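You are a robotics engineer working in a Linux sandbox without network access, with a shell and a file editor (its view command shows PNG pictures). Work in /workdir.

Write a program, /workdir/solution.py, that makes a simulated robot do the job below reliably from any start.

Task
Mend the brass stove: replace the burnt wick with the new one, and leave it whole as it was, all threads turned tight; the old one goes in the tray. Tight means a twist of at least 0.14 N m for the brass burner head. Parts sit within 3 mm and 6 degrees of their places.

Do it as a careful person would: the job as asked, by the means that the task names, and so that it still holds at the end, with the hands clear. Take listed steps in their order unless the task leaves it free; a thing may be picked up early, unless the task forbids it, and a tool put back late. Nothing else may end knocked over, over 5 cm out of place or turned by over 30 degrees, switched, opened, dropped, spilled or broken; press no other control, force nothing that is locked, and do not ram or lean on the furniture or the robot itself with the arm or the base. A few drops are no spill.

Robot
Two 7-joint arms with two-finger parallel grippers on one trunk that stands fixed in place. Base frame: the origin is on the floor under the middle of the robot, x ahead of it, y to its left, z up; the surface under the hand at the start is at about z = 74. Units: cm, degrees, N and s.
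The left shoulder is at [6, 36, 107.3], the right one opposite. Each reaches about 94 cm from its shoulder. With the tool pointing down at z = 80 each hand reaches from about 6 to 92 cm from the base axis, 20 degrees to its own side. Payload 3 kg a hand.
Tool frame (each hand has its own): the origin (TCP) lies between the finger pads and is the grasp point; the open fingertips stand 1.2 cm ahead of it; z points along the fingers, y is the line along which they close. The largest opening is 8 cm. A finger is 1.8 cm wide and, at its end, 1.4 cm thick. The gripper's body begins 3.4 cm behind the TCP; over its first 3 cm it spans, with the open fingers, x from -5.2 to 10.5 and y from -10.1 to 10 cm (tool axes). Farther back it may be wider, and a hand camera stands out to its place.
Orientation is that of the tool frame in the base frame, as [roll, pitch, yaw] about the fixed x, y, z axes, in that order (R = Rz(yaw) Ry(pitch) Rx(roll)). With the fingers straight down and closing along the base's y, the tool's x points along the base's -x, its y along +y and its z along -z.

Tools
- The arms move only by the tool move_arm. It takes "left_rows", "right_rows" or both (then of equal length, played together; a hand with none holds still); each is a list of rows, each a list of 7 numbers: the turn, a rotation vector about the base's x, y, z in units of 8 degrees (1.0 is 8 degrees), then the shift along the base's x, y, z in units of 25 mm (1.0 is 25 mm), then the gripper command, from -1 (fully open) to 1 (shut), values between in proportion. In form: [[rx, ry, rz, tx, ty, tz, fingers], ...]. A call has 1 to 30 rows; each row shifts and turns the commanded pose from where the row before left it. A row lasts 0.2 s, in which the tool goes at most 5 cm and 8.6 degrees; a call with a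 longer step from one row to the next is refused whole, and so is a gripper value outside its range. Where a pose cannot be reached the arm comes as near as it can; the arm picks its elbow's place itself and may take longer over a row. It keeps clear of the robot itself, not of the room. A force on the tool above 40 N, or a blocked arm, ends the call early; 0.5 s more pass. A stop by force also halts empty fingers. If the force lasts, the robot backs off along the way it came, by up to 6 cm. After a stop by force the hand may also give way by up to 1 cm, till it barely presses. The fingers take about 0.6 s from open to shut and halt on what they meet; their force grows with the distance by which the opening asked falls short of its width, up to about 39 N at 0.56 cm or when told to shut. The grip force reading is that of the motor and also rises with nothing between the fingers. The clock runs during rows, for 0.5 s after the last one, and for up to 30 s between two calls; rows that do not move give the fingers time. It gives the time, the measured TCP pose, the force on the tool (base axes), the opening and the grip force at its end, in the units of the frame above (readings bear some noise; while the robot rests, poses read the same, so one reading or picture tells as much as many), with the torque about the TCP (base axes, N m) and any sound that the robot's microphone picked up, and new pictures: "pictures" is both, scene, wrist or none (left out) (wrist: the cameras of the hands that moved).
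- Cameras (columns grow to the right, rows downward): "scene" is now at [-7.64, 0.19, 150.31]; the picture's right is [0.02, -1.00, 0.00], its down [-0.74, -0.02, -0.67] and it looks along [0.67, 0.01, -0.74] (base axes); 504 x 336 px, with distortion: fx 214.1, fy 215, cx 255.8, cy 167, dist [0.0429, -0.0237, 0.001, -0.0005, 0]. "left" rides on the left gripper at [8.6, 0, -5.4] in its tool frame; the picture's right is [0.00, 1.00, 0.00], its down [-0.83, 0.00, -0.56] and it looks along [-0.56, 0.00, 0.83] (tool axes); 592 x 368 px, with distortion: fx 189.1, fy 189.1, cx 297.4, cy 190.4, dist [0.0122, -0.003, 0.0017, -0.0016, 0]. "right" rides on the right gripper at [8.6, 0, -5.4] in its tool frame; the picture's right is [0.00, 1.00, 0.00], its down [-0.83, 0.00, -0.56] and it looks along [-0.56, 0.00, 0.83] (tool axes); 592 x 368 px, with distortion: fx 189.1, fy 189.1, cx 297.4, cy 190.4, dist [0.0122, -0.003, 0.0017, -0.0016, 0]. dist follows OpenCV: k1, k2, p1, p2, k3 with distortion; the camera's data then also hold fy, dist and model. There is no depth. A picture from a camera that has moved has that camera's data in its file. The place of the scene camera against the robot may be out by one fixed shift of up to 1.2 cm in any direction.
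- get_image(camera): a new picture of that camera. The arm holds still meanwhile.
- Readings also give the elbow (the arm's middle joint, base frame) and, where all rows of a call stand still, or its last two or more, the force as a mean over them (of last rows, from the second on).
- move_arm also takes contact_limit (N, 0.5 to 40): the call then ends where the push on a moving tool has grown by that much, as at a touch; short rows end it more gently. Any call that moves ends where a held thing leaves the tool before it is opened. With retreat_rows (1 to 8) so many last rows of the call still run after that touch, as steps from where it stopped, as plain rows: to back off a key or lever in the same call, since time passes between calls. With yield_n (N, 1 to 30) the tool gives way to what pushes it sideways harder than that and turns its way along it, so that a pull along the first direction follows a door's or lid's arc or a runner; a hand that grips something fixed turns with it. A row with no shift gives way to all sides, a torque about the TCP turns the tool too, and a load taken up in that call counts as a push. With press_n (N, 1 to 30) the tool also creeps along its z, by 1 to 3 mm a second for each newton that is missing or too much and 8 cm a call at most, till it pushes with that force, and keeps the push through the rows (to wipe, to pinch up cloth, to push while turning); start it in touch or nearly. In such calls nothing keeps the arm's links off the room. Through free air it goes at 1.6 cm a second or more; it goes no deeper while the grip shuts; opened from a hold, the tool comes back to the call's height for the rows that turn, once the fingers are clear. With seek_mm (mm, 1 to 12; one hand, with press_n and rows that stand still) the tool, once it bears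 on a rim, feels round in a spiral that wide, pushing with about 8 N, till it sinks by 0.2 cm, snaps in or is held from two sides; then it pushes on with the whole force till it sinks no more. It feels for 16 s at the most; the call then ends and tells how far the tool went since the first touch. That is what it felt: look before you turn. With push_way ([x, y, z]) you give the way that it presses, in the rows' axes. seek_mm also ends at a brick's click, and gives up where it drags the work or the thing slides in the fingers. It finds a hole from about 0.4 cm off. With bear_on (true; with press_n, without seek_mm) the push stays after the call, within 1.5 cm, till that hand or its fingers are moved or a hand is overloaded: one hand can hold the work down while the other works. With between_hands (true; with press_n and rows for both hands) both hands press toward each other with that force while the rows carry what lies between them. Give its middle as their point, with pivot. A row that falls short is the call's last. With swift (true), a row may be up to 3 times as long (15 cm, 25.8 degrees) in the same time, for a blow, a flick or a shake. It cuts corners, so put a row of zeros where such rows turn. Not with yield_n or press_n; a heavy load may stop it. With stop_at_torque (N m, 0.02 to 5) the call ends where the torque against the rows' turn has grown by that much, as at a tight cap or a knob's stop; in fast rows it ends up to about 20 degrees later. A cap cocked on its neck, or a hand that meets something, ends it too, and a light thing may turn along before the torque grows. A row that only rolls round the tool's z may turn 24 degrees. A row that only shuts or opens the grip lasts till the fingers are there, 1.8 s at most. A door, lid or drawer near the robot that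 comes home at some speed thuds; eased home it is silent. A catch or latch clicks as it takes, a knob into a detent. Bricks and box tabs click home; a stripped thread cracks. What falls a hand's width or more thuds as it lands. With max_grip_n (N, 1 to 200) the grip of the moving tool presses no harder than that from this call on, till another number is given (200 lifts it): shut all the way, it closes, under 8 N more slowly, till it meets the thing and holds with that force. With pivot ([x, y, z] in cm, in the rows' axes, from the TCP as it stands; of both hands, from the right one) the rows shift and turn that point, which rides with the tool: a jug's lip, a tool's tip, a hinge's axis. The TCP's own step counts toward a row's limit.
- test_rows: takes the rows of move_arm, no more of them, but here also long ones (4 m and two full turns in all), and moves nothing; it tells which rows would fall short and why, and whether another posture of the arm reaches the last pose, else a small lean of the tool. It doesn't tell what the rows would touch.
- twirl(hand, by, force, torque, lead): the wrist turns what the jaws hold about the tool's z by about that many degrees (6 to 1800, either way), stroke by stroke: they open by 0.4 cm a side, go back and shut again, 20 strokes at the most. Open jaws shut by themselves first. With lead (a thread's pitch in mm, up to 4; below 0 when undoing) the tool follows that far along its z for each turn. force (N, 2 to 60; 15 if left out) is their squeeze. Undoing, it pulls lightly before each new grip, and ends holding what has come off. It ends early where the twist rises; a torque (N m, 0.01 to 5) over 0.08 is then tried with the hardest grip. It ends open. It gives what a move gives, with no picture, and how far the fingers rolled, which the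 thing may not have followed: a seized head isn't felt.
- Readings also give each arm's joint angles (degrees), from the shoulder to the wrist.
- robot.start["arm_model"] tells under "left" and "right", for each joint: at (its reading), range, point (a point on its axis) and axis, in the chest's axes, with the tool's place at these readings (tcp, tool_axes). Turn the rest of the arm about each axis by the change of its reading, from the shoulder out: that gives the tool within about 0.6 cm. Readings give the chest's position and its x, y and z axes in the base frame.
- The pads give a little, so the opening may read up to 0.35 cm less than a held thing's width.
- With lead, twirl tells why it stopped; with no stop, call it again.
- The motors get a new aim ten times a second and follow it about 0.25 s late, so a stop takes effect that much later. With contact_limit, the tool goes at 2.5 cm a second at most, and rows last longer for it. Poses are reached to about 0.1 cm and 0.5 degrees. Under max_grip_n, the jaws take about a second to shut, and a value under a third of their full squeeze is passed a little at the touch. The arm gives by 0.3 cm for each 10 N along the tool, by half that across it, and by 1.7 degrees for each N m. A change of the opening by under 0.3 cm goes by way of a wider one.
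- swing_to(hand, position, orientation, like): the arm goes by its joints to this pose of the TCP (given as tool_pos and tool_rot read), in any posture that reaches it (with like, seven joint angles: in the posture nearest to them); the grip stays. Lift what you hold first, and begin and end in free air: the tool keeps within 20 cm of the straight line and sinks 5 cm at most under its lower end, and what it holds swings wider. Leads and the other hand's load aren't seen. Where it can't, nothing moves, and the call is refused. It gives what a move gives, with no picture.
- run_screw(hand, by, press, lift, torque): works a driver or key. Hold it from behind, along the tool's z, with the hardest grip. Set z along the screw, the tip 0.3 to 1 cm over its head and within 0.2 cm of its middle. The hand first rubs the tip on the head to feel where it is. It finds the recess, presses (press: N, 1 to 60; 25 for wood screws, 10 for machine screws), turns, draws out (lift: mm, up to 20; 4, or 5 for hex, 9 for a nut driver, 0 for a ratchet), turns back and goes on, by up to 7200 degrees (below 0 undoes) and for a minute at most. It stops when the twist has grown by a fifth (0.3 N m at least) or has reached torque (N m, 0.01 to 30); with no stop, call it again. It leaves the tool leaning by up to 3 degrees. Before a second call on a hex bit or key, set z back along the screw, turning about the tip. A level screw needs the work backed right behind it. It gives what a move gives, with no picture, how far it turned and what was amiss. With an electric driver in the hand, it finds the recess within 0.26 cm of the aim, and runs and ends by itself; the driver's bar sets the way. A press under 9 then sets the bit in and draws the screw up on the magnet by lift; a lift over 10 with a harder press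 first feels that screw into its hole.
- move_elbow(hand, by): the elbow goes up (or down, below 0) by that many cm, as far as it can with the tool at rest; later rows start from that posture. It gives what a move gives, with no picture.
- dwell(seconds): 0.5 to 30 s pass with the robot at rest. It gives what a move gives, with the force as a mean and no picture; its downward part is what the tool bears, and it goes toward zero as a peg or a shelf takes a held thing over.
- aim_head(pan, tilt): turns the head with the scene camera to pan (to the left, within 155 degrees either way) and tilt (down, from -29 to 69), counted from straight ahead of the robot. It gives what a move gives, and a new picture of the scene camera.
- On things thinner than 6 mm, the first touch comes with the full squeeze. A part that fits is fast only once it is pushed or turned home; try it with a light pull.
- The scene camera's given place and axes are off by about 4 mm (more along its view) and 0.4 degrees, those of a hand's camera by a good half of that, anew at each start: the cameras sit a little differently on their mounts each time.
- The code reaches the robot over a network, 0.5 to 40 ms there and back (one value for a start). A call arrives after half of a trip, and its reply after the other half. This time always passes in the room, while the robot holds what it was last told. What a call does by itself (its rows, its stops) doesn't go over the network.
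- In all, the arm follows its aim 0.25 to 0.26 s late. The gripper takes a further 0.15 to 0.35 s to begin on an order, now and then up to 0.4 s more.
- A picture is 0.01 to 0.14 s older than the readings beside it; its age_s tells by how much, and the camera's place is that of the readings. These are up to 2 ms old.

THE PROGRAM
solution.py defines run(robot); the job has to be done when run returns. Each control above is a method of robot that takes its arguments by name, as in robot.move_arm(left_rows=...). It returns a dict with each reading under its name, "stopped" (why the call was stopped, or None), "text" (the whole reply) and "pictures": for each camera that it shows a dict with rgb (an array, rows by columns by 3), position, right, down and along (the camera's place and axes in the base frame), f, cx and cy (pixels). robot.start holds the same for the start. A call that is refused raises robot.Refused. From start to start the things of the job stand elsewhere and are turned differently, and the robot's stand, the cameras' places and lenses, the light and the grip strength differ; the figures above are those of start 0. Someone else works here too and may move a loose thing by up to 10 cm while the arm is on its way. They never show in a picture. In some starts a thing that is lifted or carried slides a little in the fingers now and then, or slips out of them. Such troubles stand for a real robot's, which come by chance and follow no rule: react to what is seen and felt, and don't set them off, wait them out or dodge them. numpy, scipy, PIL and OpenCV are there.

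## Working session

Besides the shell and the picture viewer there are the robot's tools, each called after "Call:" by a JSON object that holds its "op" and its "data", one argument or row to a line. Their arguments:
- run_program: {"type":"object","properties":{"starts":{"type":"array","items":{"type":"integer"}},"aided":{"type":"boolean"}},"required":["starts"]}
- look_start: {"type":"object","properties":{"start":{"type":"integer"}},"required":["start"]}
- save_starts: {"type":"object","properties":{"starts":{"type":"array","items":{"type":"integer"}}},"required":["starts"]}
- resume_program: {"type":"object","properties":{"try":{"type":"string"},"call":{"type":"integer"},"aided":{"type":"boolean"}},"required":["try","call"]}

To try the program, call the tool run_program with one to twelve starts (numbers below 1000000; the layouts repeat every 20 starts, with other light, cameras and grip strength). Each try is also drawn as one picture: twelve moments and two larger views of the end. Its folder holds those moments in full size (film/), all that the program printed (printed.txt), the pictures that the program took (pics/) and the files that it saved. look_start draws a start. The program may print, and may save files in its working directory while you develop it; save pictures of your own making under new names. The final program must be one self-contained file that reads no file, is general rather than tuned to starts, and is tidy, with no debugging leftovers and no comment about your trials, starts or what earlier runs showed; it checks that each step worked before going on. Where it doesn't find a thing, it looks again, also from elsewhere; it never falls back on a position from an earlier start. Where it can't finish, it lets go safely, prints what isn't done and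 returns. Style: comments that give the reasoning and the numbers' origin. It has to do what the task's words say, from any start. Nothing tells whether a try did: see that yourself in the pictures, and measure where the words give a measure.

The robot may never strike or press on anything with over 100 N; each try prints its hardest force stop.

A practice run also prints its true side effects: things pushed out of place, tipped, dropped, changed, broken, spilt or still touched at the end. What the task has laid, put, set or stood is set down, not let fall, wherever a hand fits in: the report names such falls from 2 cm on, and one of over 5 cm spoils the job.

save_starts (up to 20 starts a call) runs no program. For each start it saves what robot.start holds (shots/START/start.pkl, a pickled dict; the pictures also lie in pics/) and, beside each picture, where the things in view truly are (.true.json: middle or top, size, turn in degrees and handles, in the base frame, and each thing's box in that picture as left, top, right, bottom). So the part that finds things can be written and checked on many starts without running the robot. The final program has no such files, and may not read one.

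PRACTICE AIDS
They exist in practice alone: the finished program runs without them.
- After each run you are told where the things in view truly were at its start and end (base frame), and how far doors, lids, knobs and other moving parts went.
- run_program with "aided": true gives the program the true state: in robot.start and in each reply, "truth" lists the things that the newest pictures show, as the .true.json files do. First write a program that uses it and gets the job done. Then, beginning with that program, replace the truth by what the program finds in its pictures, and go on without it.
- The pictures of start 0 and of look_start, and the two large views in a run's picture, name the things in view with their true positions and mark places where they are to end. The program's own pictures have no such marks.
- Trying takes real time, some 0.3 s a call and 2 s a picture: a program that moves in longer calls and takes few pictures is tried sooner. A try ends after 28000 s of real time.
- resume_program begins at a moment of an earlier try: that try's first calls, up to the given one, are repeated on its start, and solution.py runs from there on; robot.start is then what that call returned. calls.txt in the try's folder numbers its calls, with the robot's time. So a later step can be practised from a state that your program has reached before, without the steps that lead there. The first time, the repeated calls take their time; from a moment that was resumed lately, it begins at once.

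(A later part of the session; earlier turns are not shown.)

Call:
{"op": "run_program", "data": {
  "starts": [9,10,11,12,13,14,15,16,17,18],
  "aided": true
}}

```text
start 9: the program ran to its end; ended at 249 s after 189 calls; force stops 0; side effects: ps wick old was dropped, not set down; picture: runs/009_start9/film.png
truly, at the start (base frame, cm): new wick middle [51.2, -22.6, 74.6], turned -21.0 degrees; drilled outer cap middle [65.5, -2.0, 87.9], turned -90.0 degrees; three legged pot rest middle [65.6, -2.0, 84.6], turned -90.0 degrees; brass burner head middle [65.5, -2.0, 86.2], turned -90.0 degrees; burnt wick middle [65.5, -2.0, 82.6], turned -90.0 degrees; scrap tray top [63.5, 23.3, 74.4], turned -90.0 degrees; tray middle [63.5, 23.3, 75.3], turned -90.0 degrees; brass stove tank middle [64.7, -2.0, 80.1], turned -90.0 degrees; brass stove project board middle [64.5, -4.0, 75.0], turned -90.0 degrees
truly, at the end (base frame, cm): new wick middle [51.2, -22.6, 74.6], turned -21.0 degrees; small inner cap middle [51.6, -14.6, 75.1], turned -173.0 degrees; drilled outer cap middle [87.6, -33.8, 75.4], turned -20.0 degrees; three legged pot rest middle [68.6, -9.9, 80.4], turned -139.0 degrees; brass burner head middle [87.4, -42.6, 76.2], turned 143.0 degrees; burnt wick middle [59.0, -8.5, 75.8], turned -125.0 degrees; scrap tray top [63.5, 23.3, 74.4], turned -90.0 degrees; brass stove tank middle [64.6, -1.9, 80.1], turned -82.0 degrees; brass stove project board middle [64.5, -4.0, 75.0], turned -90.0 degrees
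d outer cap [87.6, -33.8, 75.4] -20.0 180 in hand [-16.89 -20.99  24.61]
drop 3.8  t71 [ 61.35 -13.53  90.33] [180.0, 0.2, -179.9] F [-0.6 -0.5  1.4] T [-0.01  0.    0.02] op 3.99 0.2  
      * small inner cap [51.6, -14.6, 75.1] -173.0 90 in hand [ 9.87 -1.19 24.79]
undo      t87 [65.57 -1.99 86.68] [-179.9, 0.0, -30.0] F [ 1.2 -0.6  6.1] T [ 0.    0.15 -0.03] op 4.37 30.8  
undo      t96 [65.48 -2.17 86.33] [180.0, -0.2, -30.2] F [-0.1 -0.9  6.1] T [-0.02  0.18  0.  ] op 4.3 31.1  
undo      t105 [65.5  -2.   86.32] [-179.9, 0.1, -29.9] F [2.1 0.1 6.5] T [-0.06  0.19  0.  ] op 4.37 30.8  
undo      t114 [65.4  -2.04 86.34] [179.9, -0.2, -29.7] F [-1.3  0.7  5. ] T [-0.02  0.06 -0.02] op 4.34 31.6  
undo      t124 [65.46 -2.03 86.31] [-179.8, 0.1, -29.9] F [-4.1  0.3  6.5] T [-0.11  0.09  0.01] op 4.36 31.0  
undo      t133 [65.59 -2.1  86.29] [179.7, 0.1, -29.8] F [-2.  -0.2  4.9] T [-0.02  0.06 -0.02] op 4.35 31.3  
undo      t142 [65.69 -2.18 86.28] [-179.8, -0.2, -30.5] F [ 0.6 -0.9  7.9] T [-0.03  0.11 -0.03] op 4.34 31.6  
free      t144 [65.67 -2.19 86.29] [-179.8, -0.2, -30.5] F [ 1.4 -2.1  4.7] T [-0.02  0.1   0.  ] op 4.34 30.7  
      * brass burner head [65.5, -2.1, 88.1] 120.0 0 in hand [-0.09 -0.05 -0.29]
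      * brass stove tank [64.8, -2.2, 80.1] -85.0 0 in hand [-0.67  0.4   7.71]
drop 6.0  t152 [ 71.08 -13.    88.16] [-180.0, 0.0, 179.9] F [ 0.7  0.6 -0.3] T [ 0.01  0.   -0.01] op 6.56 0.1  
      * brass burner head [87.4, -42.6, 76.2] 143.0 90 in hand [-16.25 -29.83  23.62]
drop 4.9  t170 [ 60.55 -13.    87.43] [-179.9, 0.0, -179.8] F [ 0.6 -0.4 -0.9] T [0.03 0.   0.02] op 5.47 0.1  
      * burnt wick [59.3, -8.5, 75.8] -128.0 0 in hand [ 1.07  4.55 24.11]
      * new wick [51.2, -22.6, 74.6] -21.0 0 in hand [-20.4   10.    17.32]
      * small inner cap [51.6, -14.6, 75.1] -173.0 90 in hand [-22.38   2.33  16.03]
      * drilled outer cap [87.6, -33.8, 75.4] -20.0 180 in hand [15.61  8.36 29.64]
      * brass burner head [87.4, -42.6, 76.2] 143.0 90 in hand [18.46 16.72 29.86]
      * burnt wick [59.3, -8.5, 75.8] -128.0 0 in hand [-17.24  -5.99  17.14]
dropped rest 0.86 t236 [67.07 -4.17 95.45] [179.9, -0.2, -180.0] F [ 0.4  0.  -0.7] T [ 0.02 -0.01 -0.02] op 2.97 0.0  
      * three legged pot rest [68.6, -9.9, 80.4] -139.0 76 in hand [-12.09   2.    19.68]
      * three legged pot rest [68.6, -9.9, 80.4] -139.0 76 in hand [-11.03  -3.27  19.93]
      * three legged pot rest [68.6, -9.9, 80.4] -139.0 76 in hand [-6.95 -2.97 21.49]

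start 10: the program ran to its end; ended at 261 s after 196 calls; force stops 0; side effects: ps wick old was dropped, not set down; picture: runs/009_start10/film.png
truly, at the start (base frame, cm): new wick middle [64.0, -21.7, 75.8], turned 99.0 degrees; drilled outer cap middle [65.5, -7.0, 87.9], turned -90.0 degrees; three legged pot rest middle [65.6, -7.0, 84.6], turned -90.0 degrees; brass burner head middle [65.5, -7.0, 86.2], turned -90.0 degrees; burnt wick middle [65.5, -7.0, 82.6], turned -90.0 degrees; scrap tray top [60.4, 18.7, 74.4], turned -73.0 degrees; tray middle [60.4, 18.7, 75.3], turned -73.0 degrees; brass stove tank middle [64.7, -7.0, 80.1], turned -90.0 degrees; red lead middle [83.4, 16.0, 74.3]; grey lead middle [83.4, 30.0, 74.2]; brass stove project board middle [64.5, -9.0, 75.0], turned -90.0 degrees
truly, at the end (base frame, cm): new wick middle [63.3, -26.6, 75.8], turned 80.0 degrees; small inner cap middle [54.7, -20.9, 76.3], turned 17.0 degrees; drilled outer cap middle [77.7, -39.3, 75.4], turned 147.0 degrees; three legged pot rest middle [62.0, -20.3, 82.2], turned -90.0 degrees; brass burner head middle [63.1, -23.7, 77.0], turned -43.0 degrees; burnt wick middle [62.1, -19.9, 75.8], turned -69.0 degrees; scrap tray top [60.4, 18.7, 74.4], turned -73.0 degrees; brass stove tank middle [64.8, -7.2, 80.1], turned -86.0 degrees; brass stove project board middle [64.5, -9.0, 75.0], turned -90.0 degrees; brass stove leaflet middle [99.4, -39.7, 87.3], turned -84.0 degrees
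  * drilled outer cap [77.7, -39.3, 75.4] 147.0 180 in hand [-11.95 -20.23  24.74]
drop 3.7  t73 [ 63.91 -18.68  90.38] [179.8, 0.0, 180.0] F [-0.7 -0.2  0.4] T [-0.02  0.01 -0.01] op 3.99 0.1  
      * small inner cap [54.7, -20.9, 76.3] 17.0 0 in hand [ 9.12 -2.22 23.71]
undo      t89 [65.5  -7.12 86.59] [-179.7, -0.2, -30.0] F [3.  2.3 5. ] T [-0.03 -0.04  0.02] op 4.37 26.4  
undo      t99 [65.45 -7.03 86.36] [-180.0, 0.1, -30.1] F [ 0.7 -2.5  6.9] T [-0.03  0.08  0.01] op 4.33 27.3  
undo      t108 [65.47 -7.   86.34] [179.7, -0.1, -30.1] F [-3.1 -1.2  5.9] T [-0.01  0.08  0.05] op 4.37 26.9  
undo      t118 [65.45 -7.   86.32] [-179.6, 0.1, -29.9] F [-1.7 -1.3  7.1] T [-0.05  0.07  0.03] op 4.35 27.0  
undo      t127 [65.43 -6.98 86.41] [179.7, -0.1, -30.0] F [-3.5 -0.6  5.6] T [-0.03  0.04  0.07] op 4.36 26.4  
undo      t136 [65.45 -6.99 86.36] [-179.8, 0.0, -29.9] F [-3.6  0.7  6.4] T [-0.04  0.09  0.  ] op 4.33 27.5  
undo      t145 [65.5  -6.99 86.25] [-179.9, 0.2, -30.1] F [-4.9  1.1  5.6] T [-0.06  0.02  0.01] op 4.36 26.7  
free      t147 [65.51 -7.01 86.25] [-179.9, 0.2, -29.9] F [-4.2  1.   4.7] T [-0.04  0.08 -0.06] op 4.36 26.9  
      * brass burner head [65.6, -7.1, 88.1] 120.0 0 in hand [ 0.08 -0.01 -0.36]
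      * brass stove tank [64.8, -7.2, 80.1] -86.0 0 in hand [-0.53  0.49  7.64]
drop 3.2  t154 [ 71.19 -17.68  88.06] [179.8, 0.2, 179.7] F [-0.4  0.3  0.7] T [-0.01 -0.02  0.01] op 6.54 0.1  
      * brass burner head [63.1, -23.7, 77.0] -43.0 0 in hand [ 8.16 -6.22 22.93]
drop 4.2  t173 [ 63.76 -19.11  87.4 ] [-180.0, 0.0, 179.9] F [-0.4  0.  -0.6] T [-0.03  0.    0.01] op 5.51 0.1  
      * burnt wick [62.1, -19.9, 75.8] -69.0 180 in hand [ 1.74 -0.9  24.13]
      * new wick [63.3, -26.6, 75.8] 80.0 0 in hand [-9.74  5.18 20.21]
      * small inner cap [54.7, -20.9, 76.3] 17.0 0 in hand [-18.96   2.71  16.28]
      * drilled outer cap [77.7, -39.3, 75.4] 147.0 180 in hand [ 6.85 12.31 26.75]
      * brass burner head [63.1, -23.7, 77.0] -43.0 0 in hand [-10.41   2.52  18.68]
      * burnt wick [62.1, -19.9, 75.8] -69.0 180 in hand [-12.91  -0.72  19.03]
dropped rest 0.01 t249 [ 64.13 -20.34  95.59] [-179.8, -0.2, -179.8] F [ 0.4 -0.2 -0.2] T [-0.01  0.03 -0.02] op 3.0 0.1  
      * three legged pot rest [62.0, -20.3, 82.2] -90.0 0 in hand [-5.34 -3.18 20.12]
      * three legged pot rest [62.0, -20.3, 82.2] -90.0 0 in hand [-5.55  3.32 20.03]
      * three legged pot rest [62.0, -20.3, 82.2] -90.0 0 in hand [-10.55   4.43  18.17]

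start 11: the program ran to its end; ended at 255 s after 196 calls; force stops 0; side effects: ps tank was pushed out of place; picture: runs/009_start11/film.png
truly, at the start (base frame, cm): new wick middle [58.2, -25.8, 75.8], turned 82.0 degrees; drilled outer cap middle [55.5, -12.0, 87.9], turned -90.0 degrees; three legged pot rest middle [55.6, -12.0, 84.6], turned -90.0 degrees; brass burner head middle [55.5, -12.0, 86.2], turned -90.0 degrees; burnt wick middle [55.5, -12.0, 82.6], turned -90.0 degrees; scrap tray top [54.2, 15.6, 74.4], turned -82.0 degrees; tray middle [54.2, 15.6, 75.3], turned -82.0 degrees; brass stove tank middle [54.7, -12.0, 80.1], turned -90.0 degrees; grey lead middle [73.4, 25.0, 74.2]; red lead middle [73.4, 11.0, 74.3]; brass stove project board middle [54.5, -14.0, 75.0], turned -90.0 degrees
truly, at the end (base frame, cm): new wick middle [58.0, -30.4, 75.8], turned 70.0 degrees; small inner cap middle [76.8, -33.7, 75.1], turned 58.0 degrees; drilled outer cap middle [80.3, -51.1, 75.4], turned 152.0 degrees; three legged pot rest middle [58.8, -22.6, 86.1], turned -93.0 degrees; brass burner head middle [71.3, -27.7, 75.9], turned -46.0 degrees; burnt wick middle [61.2, -25.5, 81.4], turned -81.0 degrees; scrap tray top [54.2, 15.6, 74.4], turned -82.0 degrees; brass stove tank middle [57.7, -22.3, 80.1], turned -88.0 degrees; brass stove project board middle [54.5, -14.0, 75.0], turned -90.0 degrees; brass stove leaflet middle [89.8, -26.7, 87.3], turned -85.0 degrees
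179.8] F [-0.2 -0.5  0.3] T [-0.03  0.03  0.  ] op 5.46 0.1  
      * drilled outer cap [55.5, -12.0, 87.9] -90.0 0 in hand [-5.96 10.45 12.13]
drop 5.8  t68 [ 59.72 -23.33  90.49] [179.7, 0.1, 179.8] F [-0.1  1.6  1.2] T [ 0.03  0.04 -0.01] op 3.99 0.3  
undo      t84 [ 58.71 -22.06  86.41] [-179.7, 0.0, -29.9] F [3.9 3.3 5.9] T [-0.04  0.19 -0.02] op 4.33 40.7  
undo      t92 [ 58.49 -21.95  86.36] [180.0, 0.0, -29.9] F [2.8 2.1 6.7] T [-0.09  0.26 -0.02] op 4.28 40.7  
undo      t102 [ 58.35 -22.24  86.37] [-179.8, -0.1, -29.8] F [-5.  -1.7 10.5] T [0.   0.02 0.  ] op 4.37 40.6  
undo      t111 [ 58.65 -21.93  86.42] [180.0, -0.2, -30.3] F [4.1 3.5 7.8] T [-0.02  0.16 -0.03] op 4.26 40.5  
undo      t120 [ 58.2  -22.19  86.28] [179.9, 0.1, -29.9] F [-2.9 -1.5  8.1] T [-0.02  0.05  0.04] op 4.31 40.9  
undo      t129 [ 58.5  -22.05  86.4 ] [-179.8, 0.1, -30.2] F [-2.5 -2.5  7.1] T [0.03 0.06 0.01] op 4.34 41.3  
undo      t138 [ 58.52 -22.15  86.32] [179.9, 0.0, -29.9] F [-0.4  0.5  6.1] T [-0.01  0.12  0.  ] op 4.3 40.9  
free      t140 [ 58.52 -22.16  86.32] [179.9, 0.0, -29.9] F [ 0.  -1.1  2.9] T [0.02 0.03 0.01] op 4.3 40.9  
      * brass burner head [58.5, -22.2, 88.2] 96.0 0 in hand [ 0.05  0.02 -0.27]
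      * brass stove tank [57.7, -22.2, 80.1] -89.0 0 in hand [-0.65  0.4   7.83]
drop 2.9  t147 [ 66.08 -31.45  88.24] [179.8, -0.2, -180.0] F [ 0.6  0.5 -0.8] T [ 0.01  0.01 -0.03] op 6.47 0.0  ['heard: thud']
      * brass burner head [71.3, -27.7, 75.9] -46.0 46 in hand [-5.31  3.62 24.13]
drop 5.5  t166 [ 65.29 -32.14  87.35] [-179.7, 0.0, -179.7] F [0.2 0.  1.2] T [ 0.02 -0.02  0.01] op 5.53 0.0  
      * burnt wick [61.2, -25.5, 81.4] -82.0 18 in hand [ 4.16  6.64 18.63]
      * new wick [58.0, -30.4, 75.8] 70.0 0 in hand [-11.52  -6.2   19.33]
      * small inner cap [76.8, -33.7, 75.1] 58.0 90 in hand [ 5.91 -9.58 26.36]
      * drilled outer cap [80.3, -51.1, 75.4] 152.0 180 in hand [14.7   5.55 29.33]
      * brass burner head [71.3, -27.7, 75.9] -46.0 46 in hand [ -0.61 -13.31  23.13]
      * burnt wick [61.2, -25.5, 81.4] -82.0 18 in hand [ -8.37 -11.87  14.48]
dropped rest 0.92 t243 [ 60.31 -22.97  95.49] [179.6, 0.1, 179.7] F [-0.2  0.5 -0.7] T [0.   0.01 0.03] op 2.98 0.1  
      * three legged pot rest [58.8, -22.6, 86.1] -93.0 4 in hand [-7.52  9.54 15.05]
      * three legged pot rest [58.8, -22.6, 86.1] -93.0 4 in hand [-16.2   -0.32  12.08]
      * three legged pot rest [58.8, -22.6, 86.1] -93.0 4 in hand [-10.    -9.02  14.33]

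start 12: the program ran to its end; ended at 269 s after 203 calls; force stops 0; side effects: none; picture: runs/009_start12/film.png
truly, at the start (base frame, cm): new wick middle [46.3, -27.5, 74.6], turned -71.0 degrees; drilled outer cap middle [60.5, -12.0, 87.9], turned -90.0 degrees; three legged pot rest middle [60.6, -12.0, 84.6], turned -90.0 degrees; brass burner head middle [60.5, -12.0, 86.2], turned -90.0 degrees; burnt wick middle [60.5, -12.0, 82.6], turned -90.0 degrees; scrap tray top [58.1, 15.2, 74.4], turned -104.0 degrees; tray middle [58.1, 15.2, 75.3], turned -104.0 degrees; brass stove tank middle [59.7, -12.0, 80.1], turned -90.0 degrees; brass stove project board middle [59.5, -14.0, 75.0], turned -90.0 degrees
truly, at the end (base frame, cm): new wick middle [46.3, -27.5, 74.6], turned -71.0 degrees; small inner cap middle [59.2, -25.9, 76.3], turned 55.0 degrees; drilled outer cap middle [60.2, -21.9, 76.6], turned 106.0 degrees; three legged pot rest middle [62.7, -22.8, 80.4], turned -138.0 degrees; brass burner head middle [64.4, -21.3, 77.0], turned -147.0 degrees; burnt wick middle [61.8, -16.0, 80.7], turned 86.0 degrees; scrap tray top [58.1, 15.2, 74.4], turned -104.0 degrees; brass stove tank middle [59.6, -12.2, 80.1], turned -31.0 degrees; brass stove project board middle [59.5, -14.0, 75.0], turned -90.0 degrees; brass stove leaflet middle [98.9, -37.9, 87.3], turned -94.0 degrees
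.9, 76.6] 110.0 180 in hand [-1.91  1.99 23.23]
drop 5.3  t69 [ 56.74 -23.37  90.33] [-180.0, 0.1, -179.8] F [0.5 0.8 0.5] T [-0.03 -0.02  0.02] op 3.97 0.0  ['heard: thud']
      * small inner cap [59.1, -25.9, 76.3] 55.0 180 in hand [-2.31 -2.84 23.66]
undo      t85 [ 60.51 -11.84  86.57] [-179.8, -0.3, -30.2] F [3.7 3.5 8. ] T [-0.1   0.18  0.02] op 4.33 34.2  
undo      t94 [ 60.3  -12.24  86.34] [-179.8, 0.1, -29.9] F [-4.2 -0.9  5.7] T [ 0.   -0.03 -0.02] op 4.29 33.9  
undo      t103 [ 60.6  -11.75  86.39] [-180.0, -0.1, -29.6] F [1.5 3.3 4.6] T [-0.05 -0.1   0.  ] op 4.39 33.9  
undo      t112 [ 60.41 -12.21  86.34] [179.8, -0.1, -30.2] F [-3.  -2.1  6.3] T [-0.01  0.03  0.01] op 4.31 33.9  
undo      t122 [ 60.57 -11.74  86.41] [-179.9, 0.3, -30.4] F [2.6 3.6 7.8] T [-0.1   0.18 -0.03] op 4.35 34.5  
undo      t131 [ 60.52 -12.27  86.46] [180.0, -0.1, -29.7] F [-1.9 -2.   5.8] T [0.01 0.02 0.  ] op 4.32 34.0  
undo      t140 [ 60.55 -11.72  86.42] [-179.8, 0.1, -30.1] F [2.5 2.5 4. ] T [0.01 0.04 0.  ] op 4.33 34.2  
free      t142 [ 60.48 -11.83  86.42] [-179.9, 0.1, -30.1] F [3.2 3.3 1.6] T [0.03 0.02 0.01] op 4.33 34.0  
      * brass burner head [60.0, -11.7, 88.0] 9.0 0 in hand [-0.57  0.04 -0.21]
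      * brass stove tank [59.6, -12.2, 80.1] -31.0 0 in hand [-0.65  0.69  7.69]
drop 4.4  t150 [ 61.19 -23.84  88.14] [-180.0, -0.1, -179.9] F [-0.4 -0.4  0.4] T [-0.03  0.   -0.02] op 6.52 0.0  
      * brass burner head [64.4, -21.3, 77.0] -147.0 143 in hand [-3.16  2.54 23.02]
drop 2.8  t168 [ 66.31 -21.76  87.44] [179.8, 0.1, -180.0] F [-1.1 -0.2 -0.1] T [-0.03  0.03  0.  ] op 5.53 0.0  
      * burnt wick [61.8, -16.0, 80.7] 86.0 155 in hand [ 4.63  5.82 19.17]
      * new wick [46.3, -27.5, 74.6] -71.0 0 in hand [-21.84   5.35  16.85]
      * small inner cap [59.1, -25.9, 76.3] 55.0 180 in hand [-10.45  -0.5   19.18]
      * drilled outer cap [60.2, -21.9, 76.6] 106.0 180 in hand [-10.66  -4.64  18.8 ]
      * brass burner head [64.4, -21.3, 77.0] -147.0 143 in hand [-7.   -6.63 19.71]
      * burnt wick [61.8, -16.0, 80.7] 86.0 155 in hand [ -9.74 -10.75  14.79]
dropped rest 0.73 t257 [ 61.59 -15.62  95.49] [-179.7, 0.2, 179.9] F [0.4 0.8 0.3] T [-0.01 -0.02 -0.01] op 2.96 0.1  
      * three legged pot rest [62.7, -22.8, 80.4] -138.0 76 in hand [-11.43  -0.89  19.94]
      * three legged pot rest [62.7, -22.8, 80.4] -138.0 76 in hand [-8.44 -2.14 20.89]
      * three legged pot rest [62.7, -22.8, 80.4] -138.0 76 in hand [-7.14  0.11 21.42]

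start 13: the program ran to its end; ended at 273 s after 203 calls; force stops 0; side effects: ps rest on the floor; ps tank was pushed out of place; picture: runs/009_start13/film.png
truly, at the start (base frame, cm): new wick middle [54.3, -20.8, 74.6], turned 123.0 degrees; drilled outer cap middle [60.5, 3.0, 87.9], turned -90.0 degrees; three legged pot rest middle [60.6, 3.0, 84.6], turned -90.0 degrees; brass burner head middle [60.5, 3.0, 86.2], turned -90.0 degrees; burnt wick middle [60.5, 3.0, 82.6], turned -90.0 degrees; scrap tray top [59.9, 29.9, 74.4], turned -108.0 degrees; brass stove tank middle [59.7, 3.0, 80.1], turned -90.0 degrees; brass stove project board middle [59.5, 1.0, 75.0], turned -90.0 degrees; tray middle [59.9, 29.9, 75.3], turned -108.0 degrees; red lead middle [78.4, 26.0, 74.3]
truly, at the end (base frame, cm): new wick middle [54.3, -20.8, 74.6], turned 124.0 degrees; small inner cap middle [68.7, -15.1, 76.3], turned 129.0 degrees; drilled outer cap middle [49.7, -20.6, 75.4], turned -63.0 degrees; three legged pot rest middle [29.0, -10.9, 8.6], turned -79.0 degrees; brass burner head middle [57.8, 9.4, 86.5], turned 138.0 degrees; burnt wick middle [57.9, 9.5, 82.6], turned -74.0 degrees; scrap tray top [59.9, 29.9, 74.4], turned -108.0 degrees; brass stove project board middle [59.5, 1.0, 75.0], turned -90.0 degrees; brass stove tank middle [57.1, 9.2, 80.1], turned -74.0 degrees; brass stove leaflet middle [94.8, -30.1, 87.3], turned -79.0 degrees
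uter cap [49.7, -20.6, 75.4] -63.0 180 in hand [ 10.48 -11.79  24.73]
drop 4.1  t71 [65.05 -8.11 90.24] [179.9, 0.1, -179.7] F [0.6 0.6 0. ] T [ 0.02 -0.02  0.01] op 3.99 0.1  ['heard: thud']
      * small inner cap [68.7, -15.1, 76.3] 129.0 90 in hand [-3.54 -6.98 23.63]
undo      t87 [60.53  3.25 86.61] [-179.7, 0.1, -30.1] F [-1.6  0.6  3.3] T [-0.09  0.1  -0.04] op 4.37 24.5  
undo      t97 [60.33  3.03 86.46] [179.9, 0.0, -30.1] F [-3.8  0.7  7.8] T [-0.01  0.02  0.03] op 4.28 23.9  
undo      t106 [60.69  2.9  86.36] [-179.8, 0.0, -29.6] F [-4.5 -2.   5.4] T [-0.03  0.05  0.05] op 4.39 24.1  
undo      t116 [60.53  3.24 86.35] [-179.9, -0.1, -30.2] F [1.2 3.6 5.4] T [-0.11  0.15  0.02] op 4.33 24.0  
undo      t125 [60.45  2.75 86.39] [179.6, 0.0, -30.4] F [-1.6 -2.9  5.3] T [-0.06  0.06 -0.02] op 4.35 24.3  
undo      t134 [60.52  3.25 86.41] [-179.8, 0.1, -29.7] F [0.7 2.5 7.6] T [-0.12  0.14  0.01] op 4.33 24.3  
undo      t144 [60.48  2.83 84.67] [179.9, -0.2, -29.9] F [-0.4  0.3  0.1] T [-0.07 -0.04  0.  ] op 0.0 16.5  
free      t145 [60.52  2.75 84.86] [179.9, -0.2, -30.4] F [-0.7  0.8  0.1] T [ 0.   -0.01  0.03] op 0.0 16.5  
      * brass burner head [64.8, 1.3, 86.5] 144.0 0 in hand [ 4.42 -0.98  1.62]
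      * brass stove tank [64.0, 1.0, 80.1] -67.0 0 in hand [ 3.85 -0.33  8.02]
drop 6.1  t154 [59.83 -9.26 88.43] [179.9, 0.1, -179.9] F [-0.1 -0.1 -0.3] T [ 0.   -0.02  0.01] op 6.44 0.0  
      * brass burner head [64.8, 1.3, 86.5] 144.0 0 in hand [-4.94 10.55 13.5 ]
drop 6.4  t172 [ 60.68 -10.1   87.26] [-179.8, -0.1, -179.9] F [ 0.9 -0.6 -6.9] T [-0.12  0.   -0.01] op 5.5 0.0  
      * burnt wick [60.7, -6.7, 96.7] -66.0 16 in hand [0.09 3.35 3.14]
      * new wick [54.3, -20.8, 74.6] 124.0 0 in hand [-12.26  10.56  20.64]
      * small inner cap [68.7, -15.1, 76.3] 129.0 90 in hand [-0.78  0.29 23.03]
      * drilled outer cap [49.7, -20.6, 75.4] -63.0 180 in hand [-16.11  11.93  18.38]
      * brass burner head [57.8, 9.4, 86.5] 138.0 0 in hand [-14.74 -19.03   7.07]
      * burnt wick [57.9, 9.5, 82.6] -74.0 0 in hand [-16.02 -19.16  10.75]
dropped rest 0.64 t261 [61.29 -1.86 95.49] [179.7, -0.2, -180.0] F [ 0.2 -0.3  0. ] T [-0.01 -0.01  0.01] op 2.99 0.2  ['heard: thud']
      * three legged pot rest [28.9, -10.9, 8.6] -79.0 155 in hand [-2.98 -3.82 99.01]
      * three legged pot rest [29.0, -10.9, 8.6] -79.0 155 in hand [-30.03  31.39  89.53]
      * three legged pot rest [29.0, -10.9, 8.6] -79.0 155 in hand [-60.21  15.32  78.36]

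start 14: the program ran to its end; ended at 258 s after 196 calls; force stops 0; side effects: none; picture: runs/009_start14/film.png
truly, at the start (base frame, cm): new wick middle [43.1, -24.1, 75.6], turned -37.0 degrees; drilled outer cap middle [55.5, -12.0, 87.9], turned -90.0 degrees; three legged pot rest middle [55.6, -12.0, 84.6], turned -90.0 degrees; brass burner head middle [55.5, -12.0, 86.2], turned -90.0 degrees; burnt wick middle [55.5, -12.0, 82.6], turned -90.0 degrees; scrap tray top [49.9, 13.1, 74.4], turned -57.0 degrees; red lead middle [73.4, 11.0, 74.3]; grey lead middle [73.4, 25.0, 74.2]; tray middle [49.9, 13.1, 75.3], turned -57.0 degrees; brass stove tank middle [54.7, -12.0, 80.1], turned -90.0 degrees; red plug middle [85.2, 14.0, 74.6], turned -90.0 degrees; grey plug middle [85.1, 22.0, 74.5], turned -90.0 degrees; red plug middle [85.2, 8.0, 74.6], turned -90.0 degrees; brass stove project board middle [54.5, -14.0, 75.0], turned -90.0 degrees; grey plug middle [85.1, 28.0, 74.5], turned -90.0 degrees; yellow lead middle [73.3, 39.0, 74.3]
truly, at the end (base frame, cm): new wick middle [43.1, -24.1, 75.6], turned -37.0 degrees; small inner cap middle [55.5, -20.7, 76.3], turned 87.0 degrees; drilled outer cap middle [53.9, -34.9, 75.4], turned 124.0 degrees; three legged pot rest middle [55.3, -11.4, 82.2], turned -89.0 degrees; brass burner head middle [57.2, -24.3, 77.0], turned -61.0 degrees; burnt wick middle [55.9, -14.8, 82.1], turned -65.0 degrees; scrap tray top [49.9, 13.1, 74.4], turned -57.0 degrees; brass stove tank middle [54.7, -11.9, 80.1], turned -75.0 degrees; brass stove project board middle [54.5, -14.0, 75.0], turned -90.0 degrees; brass stove leaflet middle [87.4, -42.3, 87.3], turned -102.0 degrees
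-53.9, 81.0] -90.0 0 in hand [ 2.14  0.23 13.93]
drop 3.3  t56 [ 49.87 -22.6   91.11] [-179.9, 0.1, 179.8] F [-0.1 -0.5  0. ] T [-0.02 -0.02  0.02] op 5.5 0.1  
      * drilled outer cap [55.5, -12.0, 88.2] -90.0 10 in hand [-5.4  10.59 11.77]
undo      t75 [ 55.57 -11.64  86.4 ] [179.9, 0.0, -29.8] F [-3.9  0.9  7.2] T [ 0.02  0.04 -0.01] op 4.37 21.1  
undo      t85 [ 55.63 -11.79  86.33] [-180.0, -0.2, -29.6] F [-2.   1.4  4.3] T [ 0.02  0.04 -0.01] op 4.33 21.1  
undo      t94 [ 55.82 -11.74  86.42] [180.0, 0.3, -30.3] F [ 1.2 -1.3  6.1] T [-0.03  0.09  0.05] op 4.39 20.7  
undo      t103 [ 55.68 -11.58  86.3 ] [-179.9, -0.1, -30.3] F [2.  3.8 7.6] T [-0.03  0.13 -0.03] op 4.34 21.1  
undo      t112 [ 55.42 -11.78  86.33] [-180.0, -0.2, -29.8] F [-1.2 -1.7  7. ] T [ 0.01  0.09 -0.04] op 4.32 21.5  
undo      t121 [ 55.76 -11.62  86.46] [-179.8, 0.1, -30.0] F [1.  0.8 6.1] T [-0.07  0.08 -0.04] op 4.37 20.6  
undo      t130 [ 55.62 -11.79  86.32] [-179.9, -0.2, -30.0] F [ 0.  -1.2  7.1] T [-0.05  0.09  0.01] op 4.33 21.2  
free      t132 [ 55.61 -11.79  86.32] [180.0, -0.2, -30.2] F [ 1.5 -3.3  3.7] T [-0.04  0.05  0.01] op 4.33 20.7  
      * brass burner head [55.4, -11.8, 88.2] 73.0 0 in hand [-0.08  0.05 -0.25]
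      * brass stove tank [54.7, -11.9, 80.1] -75.0 0 in hand [-0.66  0.48  7.85]
drop 3.5  t139 [ 53.45 -23.72  88.23] [179.8, -0.1, -180.0] F [-0.2 -0.7  0.2] T [-0.01 -0.01 -0.02] op 6.52 0.2  
      * brass burner head [57.2, -24.3, 77.0] -61.0 0 in hand [-3.93 -0.79 23.08]
drop 3.8  t158 [ 58.85 -23.02  87.44] [-179.9, -0.1, 180.0] F [-0.6 -0.1 -0.7] T [-0.05 -0.01  0.01] op 5.51 0.0  
      * burnt wick [55.9, -14.8, 82.1] -65.0 50 in hand [ 2.94  8.3  17.73]
      * new wick [43.1, -24.1, 75.6] -37.0 43 in hand [-21.08   1.72  16.1 ]
      * small inner cap [55.5, -20.7, 76.3] 87.0 180 in hand [-10.95  -5.67  19.05]
      * drilled outer cap [53.9, -34.9, 75.4] 124.0 180 in hand [-8.19  8.23 21.08]
      * brass burner head [57.2, -24.3, 77.0] -61.0 0 in hand [-8.07 -2.85 19.38]
      * burnt wick [55.9, -14.8, 82.1] -65.0 50 in hand [-10.46 -11.34  13.03]
dropped rest 0.86 t246 [ 57.25 -13.37  95.37] [-179.9, 0.1, -179.8] F [-0.4  0.   0.7] T [ 0.   -0.02  0.02] op 2.97 0.1  
      * three legged pot rest [55.3, -11.4, 82.2] -89.0 0 in hand [-8.18 10.24 19.26]
      * three legged pot rest [55.3, -11.4, 82.2] -89.0 0 in hand [-18.37   0.17  15.43]
      * three legged pot rest [55.3, -11.4, 82.2] -89.0 0 in hand [-12.    -9.64  17.79]

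start 15: the program ran to its end; ended at 271 s after 203 calls; force stops 0; side effects: ps inner on the floor; picture: runs/009_start15/film.png
truly, at the start (base frame, cm): new wick middle [46.9, -19.1, 75.8], turned 50.0 degrees; drilled outer cap middle [55.5, -7.0, 87.9], turned -90.0 degrees; three legged pot rest middle [55.6, -7.0, 84.6], turned -90.0 degrees; brass burner head middle [55.5, -7.0, 86.2], turned -90.0 degrees; burnt wick middle [55.5, -7.0, 82.6], turned -90.0 degrees; scrap tray top [47.4, 16.2, 74.4], turned -95.0 degrees; tray middle [47.4, 16.2, 75.3], turned -95.0 degrees; red lead middle [73.4, 16.0, 74.3]; brass stove leaflet middle [86.2, -20.5, 87.3], turned -87.0 degrees; grey lead middle [73.4, 30.0, 74.2]; brass stove tank middle [54.7, -7.0, 80.1], turned -90.0 degrees; brass stove project board middle [54.5, -9.0, 75.0], turned -90.0 degrees
truly, at the end (base frame, cm): new wick middle [45.3, -21.0, 75.8], turned 51.0 degrees; drilled outer cap middle [58.3, -22.3, 77.1], turned -169.0 degrees; three legged pot rest middle [59.1, -21.0, 79.8], turned -153.0 degrees; brass burner head middle [48.9, -20.1, 77.1], turned 9.0 degrees; burnt wick middle [54.1, -11.9, 80.6], turned 52.0 degrees; scrap tray top [47.4, 16.2, 74.4], turned -95.0 degrees; brass stove tank middle [54.8, -7.2, 80.1], turned -88.0 degrees; brass stove project board middle [54.5, -9.0, 75.0], turned -90.0 degrees; brass stove leaflet middle [86.2, -20.5, 87.3], turned -87.0 degrees
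01 14.05]
drop 2.8  t58 [ 57.01 -18.98  91.2 ] [-179.9, -0.1, 180.0] F [ 0.1 -0.3 -0.1] T [-0.02  0.01 -0.03] op 5.5 0.0  ['heard: thud']
      * drilled outer cap [58.2, -22.4, 77.1] -169.0 90 in hand [-1.27 -3.36 22.91]
drop 3.4  t71 [ 56.2  -19.04  90.37] [179.8, 0.0, -179.9] F [0.1 0.8 0. ] T [-0.04  0.   -0.01] op 4.0 0.1  ['heard: thud, thud']
undo      t87 [55.56 -7.11 86.5 ] [-179.8, 0.1, -30.4] F [ 1.1 -2.2  7.5] T [-0.05  0.11 -0.04] op 4.34 20.9  
undo      t97 [55.54 -7.11 86.44] [180.0, -0.3, -29.9] F [ 3.3 -1.1  6.6] T [ 0.   -0.08  0.02] op 4.29 20.8  
undo      t106 [55.42 -7.15 86.35] [179.8, 0.0, -30.0] F [-1.6  0.3  5.7] T [-0.02  0.03 -0.03] op 4.37 20.6  
undo      t115 [55.43 -7.12 86.44] [180.0, -0.2, -29.6] F [-0.2  0.   5.3] T [ 0.04  0.03 -0.01] op 4.37 21.0  
undo      t124 [55.43 -7.09 86.43] [179.9, 0.2, -29.9] F [-2.4 -1.9  8.3] T [-0.06  0.04  0.02] op 4.38 21.1  
undo      t133 [55.45 -7.09 86.4 ] [-179.7, -0.1, -29.9] F [-4.3  0.2  4.5] T [-0.04  0.03  0.04] op 4.38 21.2  
undo      t143 [55.53 -7.16 86.36] [179.9, 0.0, -30.4] F [-4.6  1.5  7.4] T [0.01 0.01 0.04] op 4.32 21.5  
free      t144 [55.53 -7.18 86.36] [179.9, 0.0, -30.5] F [-3.3  0.8  3.8] T [ 0.03  0.   -0.01] op 4.32 21.5  
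      * brass burner head [55.7, -7.3, 88.0] 119.0 0 in hand [ 0.1   0.02 -0.2 ]
      * brass stove tank [54.8, -7.3, 80.1] -88.0 0 in hand [-0.67  0.46  7.7 ]
drop 3.2  t152 [ 49.95 -17.77  88.19] [179.7, 0.2, -179.9] F [ 0.3  0.2 -1. ] T [0.02 0.   0.02] op 6.56 0.1  
      * brass burner head [49.5, -19.8, 77.1] -11.0 46 in hand [ 0.49 -2.04 22.84]
drop 3.0  t171 [ 50.85 -18.45  87.38] [-179.8, 0.0, -179.9] F [-0.2 -0.7 -0.2] T [ 0.01 -0.02  0.01] op 5.55 0.0  
      * burnt wick [54.1, -11.9, 80.6] 52.0 155 in hand [-3.2   6.65 19.39]
      * new wick [45.3, -21.0, 75.8] 51.0 0 in hand [-18.3    2.59  16.97]
      * drilled outer cap [58.3, -22.3, 77.1] -169.0 90 in hand [-5.96 -0.65 20.06]
      * brass burner head [49.5, -19.8, 77.1] -11.0 46 in hand [-14.53   0.02  16.96]
      * burnt wick [54.1, -11.9, 80.6] 52.0 155 in hand [-11.83  -8.99  14.24]
dropped rest 0.50 t259 [ 55.72 -13.31  95.64] [-180.0, -0.1, -179.9] F [-0.4  0.1 -0.3] T [ 0.   -0.02 -0.03] op 3.0 0.1  
      * three legged pot rest [59.1, -21.0, 79.8] -153.0 81 in hand [-12.85  -4.04  19.91]
      * three legged pot rest [59.1, -21.0, 79.8] -153.0 81 in hand [-5.78 -3.64 22.45]
      * three legged pot rest [59.1, -21.0, 79.8] -153.0 81 in hand [-4.9   2.43 22.84]

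start 16: the program ran to its end; ended at 251 s after 189 calls; force stops 0; side effects: ps wick old on the floor; ps wick old was dropped, not set down; picture: runs/009_start16/film.png
truly, at the start (base frame, cm): new wick middle [48.8, -18.9, 75.8], turned 99.0 degrees; drilled outer cap middle [60.5, -2.0, 87.9], turned -90.0 degrees; three legged pot rest middle [60.6, -2.0, 84.6], turned -90.0 degrees; brass burner head middle [60.5, -2.0, 86.2], turned -90.0 degrees; burnt wick middle [60.5, -2.0, 82.6], turned -90.0 degrees; scrap tray top [60.9, 23.3, 74.4], turned -85.0 degrees; tray middle [60.9, 23.3, 75.3], turned -85.0 degrees; brass stove tank middle [59.7, -2.0, 80.1], turned -90.0 degrees; red lead middle [78.4, 21.0, 74.3]
truly, at the end (base frame, cm): new wick middle [47.9, -19.6, 75.8], turned 99.0 degrees; small inner cap middle [47.2, -32.7, 75.1], turned 175.0 degrees; drilled outer cap middle [61.4, -11.6, 76.6], turned 19.0 degrees; three legged pot rest middle [57.2, -14.5, 82.2], turned -90.0 degrees; brass burner head middle [51.2, -19.0, 77.0], turned -176.0 degrees; burnt wick middle [25.1, -8.7, 1.9], turned 178.0 degrees; scrap tray top [60.9, 23.3, 74.4], turned -85.0 degrees; brass stove tank middle [60.2, -3.0, 80.1], turned -50.0 degrees; brass stove project board middle [59.5, -4.0, 75.0], turned -90.0 degrees; brass stove leaflet middle [94.2, -17.9, 87.3], turned -88.0 degrees

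      * drilled outer cap [60.6, -10.3, 76.6] 26.0 180 in hand [ 0.04  3.72 23.32]
drop 4.5  t72 [ 60.63 -13.87  90.37] [180.0, 0.1, -180.0] F [ 0.3 -1.  -0.3] T [0.   0.01 0.  ] op 3.96 0.2  
      * small inner cap [47.2, -32.7, 75.1] 175.0 90 in hand [ 13.47 -18.76  24.73]
undo      t88 [60.57 -2.14 86.45] [-179.9, -0.1, -30.1] F [2.5 2.2 6.2] T [-0.04  0.08  0.02] op 4.36 21.4  
undo      t97 [60.54 -1.89 86.32] [-179.9, -0.1, -29.8] F [0.7 4.4 7.3] T [ 0.1   0.12 -0.02] op 4.33 22.2  
undo      t106 [60.32 -2.21 86.3 ] [-180.0, 0.0, -30.2] F [-3.3 -2.3  6.2] T [ 0.01  0.   -0.01] op 4.39 22.1  
undo      t116 [60.67 -1.68 86.44] [180.0, 0.0, -29.7] F [3.3 3.8 6. ] T [-0.12  0.13 -0.02] op 4.35 21.8  
undo      t124 [60.39 -2.23 86.24] [179.8, 0.1, -30.1] F [-2.3  0.1  3.7] T [ 0.01  0.06 -0.05] op 4.36 22.0  
undo      t134 [60.59 -1.79 86.42] [-179.8, 0.1, -30.1] F [2.4 3.1 7.6] T [-0.16  0.13 -0.03] op 4.38 22.2  
undo      t143 [60.37 -2.23 86.33] [179.9, -0.2, -29.9] F [-3.1 -1.3  4.6] T [-0.02 -0.02  0.  ] op 4.3 21.6  
free      t145 [60.44 -2.18 86.33] [179.9, -0.2, -30.1] F [-1.8 -1.   1.1] T [ 0.04 -0.01  0.04] op 4.3 21.4  
      * brass burner head [60.8, -2.5, 88.3] 50.0 0 in hand [ 0.45 -0.02 -0.32]
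      * brass stove tank [60.2, -2.9, 80.1] -50.0 0 in hand [0.11 0.61 7.88]
drop 4.5  t152 [ 55.6  -13.3   88.27] [180.0, 0.1, -180.0] F [-0.3  0.2  0.5] T [ 0.01 -0.03  0.03] op 6.5 0.1  
      * brass burner head [51.2, -19.0, 77.0] -176.0 0 in hand [ 4.44 -5.84 23.05]
drop 4.5  t171 [ 57.92 -14.14  87.4 ] [179.7, 0.0, -179.8] F [0.1 0.3 0.6] T [ 0.05  0.01 -0.01] op 5.56 0.0  ['heard: thud']
      * burnt wick [25.1, -8.7, 1.9] 178.0 90 in hand [32.84  5.71 98.12]
      * new wick [47.9, -19.6, 75.8] 99.0 0 in hand [-19.46   6.79  16.43]
      * small inner cap [47.2, -32.7, 75.1] 175.0 90 in hand [-16.11  19.35  18.34]
      * drilled outer cap [61.4, -11.6, 76.6] 19.0 180 in hand [-9.84 -5.33 19.18]
      * brass burner head [51.2, -19.0, 77.0] -176.0 0 in hand [-16.32   5.1   16.31]
      * burnt wick [25.1, -8.7, 1.9] 178.0 90 in hand [-68.58   4.66  77.11]
dropped rest 0.06 t237 [ 59.13 -14.5   95.4 ] [-179.9, -0.2, 180.0] F [ 0.2 -0.5 -0.2] T [ 0.    0.   -0.01] op 3.01 0.1  
      * three legged pot rest [57.2, -14.5, 82.2] -90.0 0 in hand [-5.55 -2.13 20.01]
      * three legged pot rest [57.2, -14.5, 82.2] -90.0 0 in hand [-6.43  3.33 19.94]
      * three legged pot rest [57.2, -14.5, 82.2] -90.0 0 in hand [-10.73   3.54  18.29]

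start 17: the program ran to its end; ended at 247 s after 189 calls; force stops 0; side effects: ps inner on the floor; ps wick old was dropped, not set down; picture: runs/009_start17/film.png
truly, at the start (base frame, cm): new wick middle [47.2, -33.1, 74.6], turned -1.0 degrees; drilled outer cap middle [55.5, -7.0, 87.9], turned -90.0 degrees; three legged pot rest middle [55.6, -7.0, 84.6], turned -90.0 degrees; brass burner head middle [55.5, -7.0, 86.2], turned -90.0 degrees; burnt wick middle [55.5, -7.0, 82.6], turned -90.0 degrees; scrap tray top [54.8, 19.1, 74.4], turned -102.0 degrees; brass stove tank middle [54.7, -7.0, 80.1], turned -90.0 degrees; tray middle [54.8, 19.1, 75.3], turned -102.0 degrees; brass stove project board middle [54.5, -9.0, 75.0], turned -90.0 degrees; brass stove leaflet middle [87.5, -33.5, 87.3], turned -95.0 degrees; red lead middle [73.4, 16.0, 74.3]
truly, at the end (base frame, cm): new wick middle [47.2, -33.1, 74.6], turned -1.0 degrees; drilled outer cap middle [59.3, -38.5, 75.4], turned -131.0 degrees; three legged pot rest middle [57.5, -23.6, 79.8], turned -163.0 degrees; brass burner head middle [62.8, -36.6, 75.9], turned -133.0 degrees; burnt wick middle [51.4, -15.4, 75.8], turned -9.0 degrees; scrap tray top [54.8, 19.1, 74.4], turned -102.0 degrees; brass stove tank middle [54.5, -7.1, 80.1], turned -57.0 degrees; brass stove project board middle [54.5, -9.0, 75.0], turned -90.0 degrees; brass stove leaflet middle [87.5, -33.5, 87.3], turned -95.0 degrees
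0] -90.0 0 in hand [ 2.04  0.13 13.94]
drop 5.4  t57 [ 57.05 -18.87  91.34] [-179.9, -0.1, 180.0] F [0.6 0.6 0.1] T [-0.04  0.   -0.05] op 5.48 0.0  ['heard: thud']
      * drilled outer cap [60.3, -37.6, 75.4] -130.0 180 in hand [ -3.27 -18.59  24.5 ]
drop 3.6  t70 [ 50.59 -17.9   90.34] [179.9, 0.1, 179.9] F [-0.5 -0.1  0.3] T [0.03 0.03 0.  ] op 3.97 0.0  
undo      t86 [55.52 -7.06 86.48] [-179.9, 0.1, -30.0] F [-1.3  1.2  6.8] T [-0.02  0.09  0.01] op 4.36 25.7  
undo      t96 [55.62 -7.06 86.4 ] [179.8, -0.4, -29.7] F [ 0.  -3.1  6.4] T [-0.02  0.1   0.03] op 4.3 25.1  
undo      t105 [55.55 -6.81 86.35] [-179.9, 0.2, -30.2] F [0.4 3.1 8.1] T [-0.09  0.15  0.02] op 4.38 25.1  
undo      t114 [55.32 -7.24 86.33] [179.9, 0.0, -29.9] F [-1.3 -2.3  7.9] T [-0.19  0.05 -0.06] op 4.32 25.2  
undo      t124 [55.57 -6.82 86.35] [-179.8, 0.2, -29.7] F [0.5 1.6 5.9] T [-0.09  0.06  0.02] op 4.36 25.2  
undo      t133 [55.4  -7.23 86.33] [179.9, -0.2, -30.5] F [-2.4 -0.1  6.9] T [-0.01  0.02  0.05] op 4.35 25.1  
undo      t142 [55.71 -6.83 86.52] [-179.7, 0.3, -30.2] F [1.9 4.  6.4] T [-0.06  0.03 -0.03] op 4.29 25.2  
free      t144 [55.66 -6.88 86.52] [-179.7, 0.3, -30.2] F [1.3 2.3 5.5] T [0.03 0.07 0.  ] op 4.29 24.7  
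      * brass burner head [55.1, -6.7, 88.0] 117.0 0 in hand [-0.48  0.06 -0.13]
      * brass stove tank [54.5, -7.1, 80.1] -57.0 0 in hand [-0.75  0.73  7.77]
drop 5.8  t151 [ 59.93 -18.13  88.09] [-180.0, 0.1, -179.9] F [-0.2 -0.3 -0.2] T [0.01 0.   0.  ] op 6.5 0.1  
      * brass burner head [62.8, -36.6, 75.9] -133.0 46 in hand [ -2.88 -18.55  24.26]
drop 5.0  t170 [ 52.27 -18.23  87.54] [180.0, 0.1, 179.9] F [-0.2 -0.9  0.3] T [ 0.06 -0.02 -0.01] op 5.48 0.1  
      * burnt wick [51.4, -15.4, 75.8] -9.0 180 in hand [ 0.96  2.97 24.17]
      * new wick [47.2, -33.1, 74.6] -1.0 0 in hand [-13.29  13.3   19.88]
      * drilled outer cap [59.3, -38.5, 75.4] -131.0 180 in hand [-0.61 14.29 23.69]
      * brass burner head [62.8, -36.6, 75.9] -133.0 46 in hand [ 2.05 11.32 24.15]
      * burnt wick [51.4, -15.4, 75.8] -9.0 180 in hand [-14.79  -4.79  18.11]
dropped rest 0.45 t234 [ 55.64 -14.43  95.35] [-179.8, 0.0, -179.9] F [-0.1  0.1  0.8] T [-0.01  0.01 -0.01] op 3.01 0.1  
      * three legged pot rest [57.5, -23.6, 79.8] -163.0 81 in hand [-11.37  -6.6   20.64]
      * three legged pot rest [57.5, -23.6, 79.8] -163.0 81 in hand [-3.28 -2.08 23.47]
      * three legged pot rest [57.5, -23.6, 79.8] -163.0 81 in hand [-5.65  5.41 22.68]

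start 18: the program ran to its end; ended at 234 s after 182 calls; force stops 0; side effects: ps head on the floor; ps outer on the floor; ps wick old was dropped, not set down; picture: runs/009_start18/film.png
truly, at the start (base frame, cm): new wick middle [46.3, -29.0, 74.6], turned -49.0 degrees; drilled outer cap middle [55.5, -7.0, 87.9], turned -90.0 degrees; three legged pot rest middle [55.6, -7.0, 84.6], turned -90.0 degrees; brass burner head middle [55.5, -7.0, 86.2], turned -90.0 degrees; burnt wick middle [55.5, -7.0, 82.6], turned -90.0 degrees; scrap tray top [48.0, 21.1, 74.4], turned -94.0 degrees; brass stove tank middle [54.7, -7.0, 80.1], turned -90.0 degrees; brass stove project board middle [54.5, -9.0, 75.0], turned -90.0 degrees; tray middle [48.0, 21.1, 75.3], turned -94.0 degrees; red lead middle [73.4, 16.0, 74.3]; grey lead middle [73.4, 30.0, 74.2]; brass stove leaflet middle [87.7, -19.2, 87.3], turned -80.0 degrees; red plug middle [85.2, 19.0, 74.6], turned -90.0 degrees
truly, at the end (base frame, cm): new wick middle [46.3, -29.0, 74.6], turned -49.0 degrees; small inner cap middle [49.4, -40.3, 75.1], turned 73.0 degrees; drilled outer cap middle [25.8, -113.9, 1.9], turned -92.0 degrees; three legged pot rest middle [52.3, -18.7, 82.2], turned -90.0 degrees; brass burner head middle [-186.9, -59.8, 2.2], turned -1.0 degrees; burnt wick middle [52.0, -16.1, 75.8], turned -20.0 degrees; scrap tray top [48.0, 21.1, 74.4], turned -94.0 degrees; brass stove tank middle [54.8, -7.7, 80.1], turned -55.0 degrees; brass stove project board middle [54.5, -9.0, 75.0], turned -90.0 degrees; brass stove leaflet middle [87.7, -19.2, 87.3], turned -80.0 degrees
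 90 in hand [ 22.84 -75.88  98.04]
drop 2.5  t69 [ 54.02 -18.85  90.47] [180.0, 0.0, -180.0] F [-0.5 -0.5  0.2] T [ 0.01  0.01 -0.01] op 3.96 0.1  ['heard: thud']
      * small inner cap [49.4, -40.3, 75.1] 73.0 180 in hand [  4.53 -21.39  24.89]
undo      t87 [55.57 -6.89 86.42] [-179.9, 0.0, -30.2] F [0.4 1.6 6.5] T [-0.05  0.12  0.04] op 4.33 34.2  
undo      t96 [55.3  -6.98 86.44] [-180.0, -0.1, -29.6] F [-4.  -0.3  7.7] T [0.01 0.05 0.03] op 4.28 33.8  
undo      t105 [55.61 -7.15 86.45] [179.7, -0.1, -30.3] F [-4.2 -1.1  6.2] T [-0.02  0.05  0.04] op 4.38 34.0  
undo      t114 [55.57 -6.83 86.44] [180.0, 0.3, -30.2] F [1.1 2.9 4.8] T [-0.1   0.13 -0.02] op 4.32 33.4  
undo      t123 [55.46 -7.31 86.34] [-179.9, -0.4, -30.0] F [-2.3 -2.4  6.2] T [-0.01  0.02  0.02] op 4.33 34.0  
undo      t132 [55.64 -6.64 86.45] [-179.8, 0.3, -30.1] F [0.2 4.3 9.1] T [-0.1   0.12 -0.02] op 4.34 33.5  
undo      t142 [55.5  -7.23 86.37] [179.9, -0.2, -30.2] F [ 2.7 -0.1  5.8] T [0.01 0.01 0.02] op 4.29 34.2  
free      t143 [55.4  -7.25 86.36] [179.9, -0.2, -30.2] F [2.3 0.1 0.9] T [ 0.02 -0.04  0.01] op 4.29 33.5  
      * brass burner head [55.3, -7.2, 88.1] -18.0 0 in hand [-0.05 -0.01 -0.24]
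      * brass stove tank [54.7, -7.7, 80.1] -55.0 0 in hand [-0.34  0.71  7.76]
drop 3.9  t150 [ 62.23 -17.2   88.18] [179.8, 0.2, -179.6] F [ 0.5  0.  -0.1] T [-0.01  0.    0.  ] op 6.51 0.1  ['heard: thud, thud, thud']
      * brass burner head [-159.7, -68.5, 2.2] -12.0 90 in hand [222.77 -50.13  96.98]
drop 4.8  t168 [ 52.75 -18.95  87.45] [179.9, -0.2, -179.9] F [-0.2 -0.2  0.6] T [ 0.03 -0.01  0.  ] op 5.54 0.0  
      * burnt wick [52.0, -16.1, 75.8] -20.0 180 in hand [ 0.57  2.88 24.18]
      * new wick [46.3, -29.0, 74.6] -49.0 0 in hand [-15.29   9.89  19.26]
      * small inner cap [49.4, -40.3, 75.1] 73.0 180 in hand [-8.73 19.44 21.08]
      * drilled outer cap [25.8, -113.9, 1.9] -92.0 90 in hand [-30.71  96.79  90.84]
      * brass burner head [-186.9, -59.8, 2.2] -1.0 90 in hand [-235.9   118.95   16.21]
      * burnt wick [52.0, -16.1, 75.8] -20.0 180 in hand [-14.02  -4.18  18.47]
dropped rest 0.12 t222 [ 54.3  -18.7   95.35] [-180.0, 0.0, 179.9] F [-0.2 -0.3  0. ] T [-0.01  0.01  0.01] op 2.98 0.1  
      * three legged pot rest [52.3, -18.7, 82.2] -90.0 0 in hand [-5.64 -1.52 20.18]
      * three legged pot rest [52.3, -18.7, 82.2] -90.0 0 in hand [-6.92  3.33 19.71]
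      * three legged pot rest [52.3, -18.7, 82.2] -90.0 0 in hand [-10.9    2.87  18.3 ]
```

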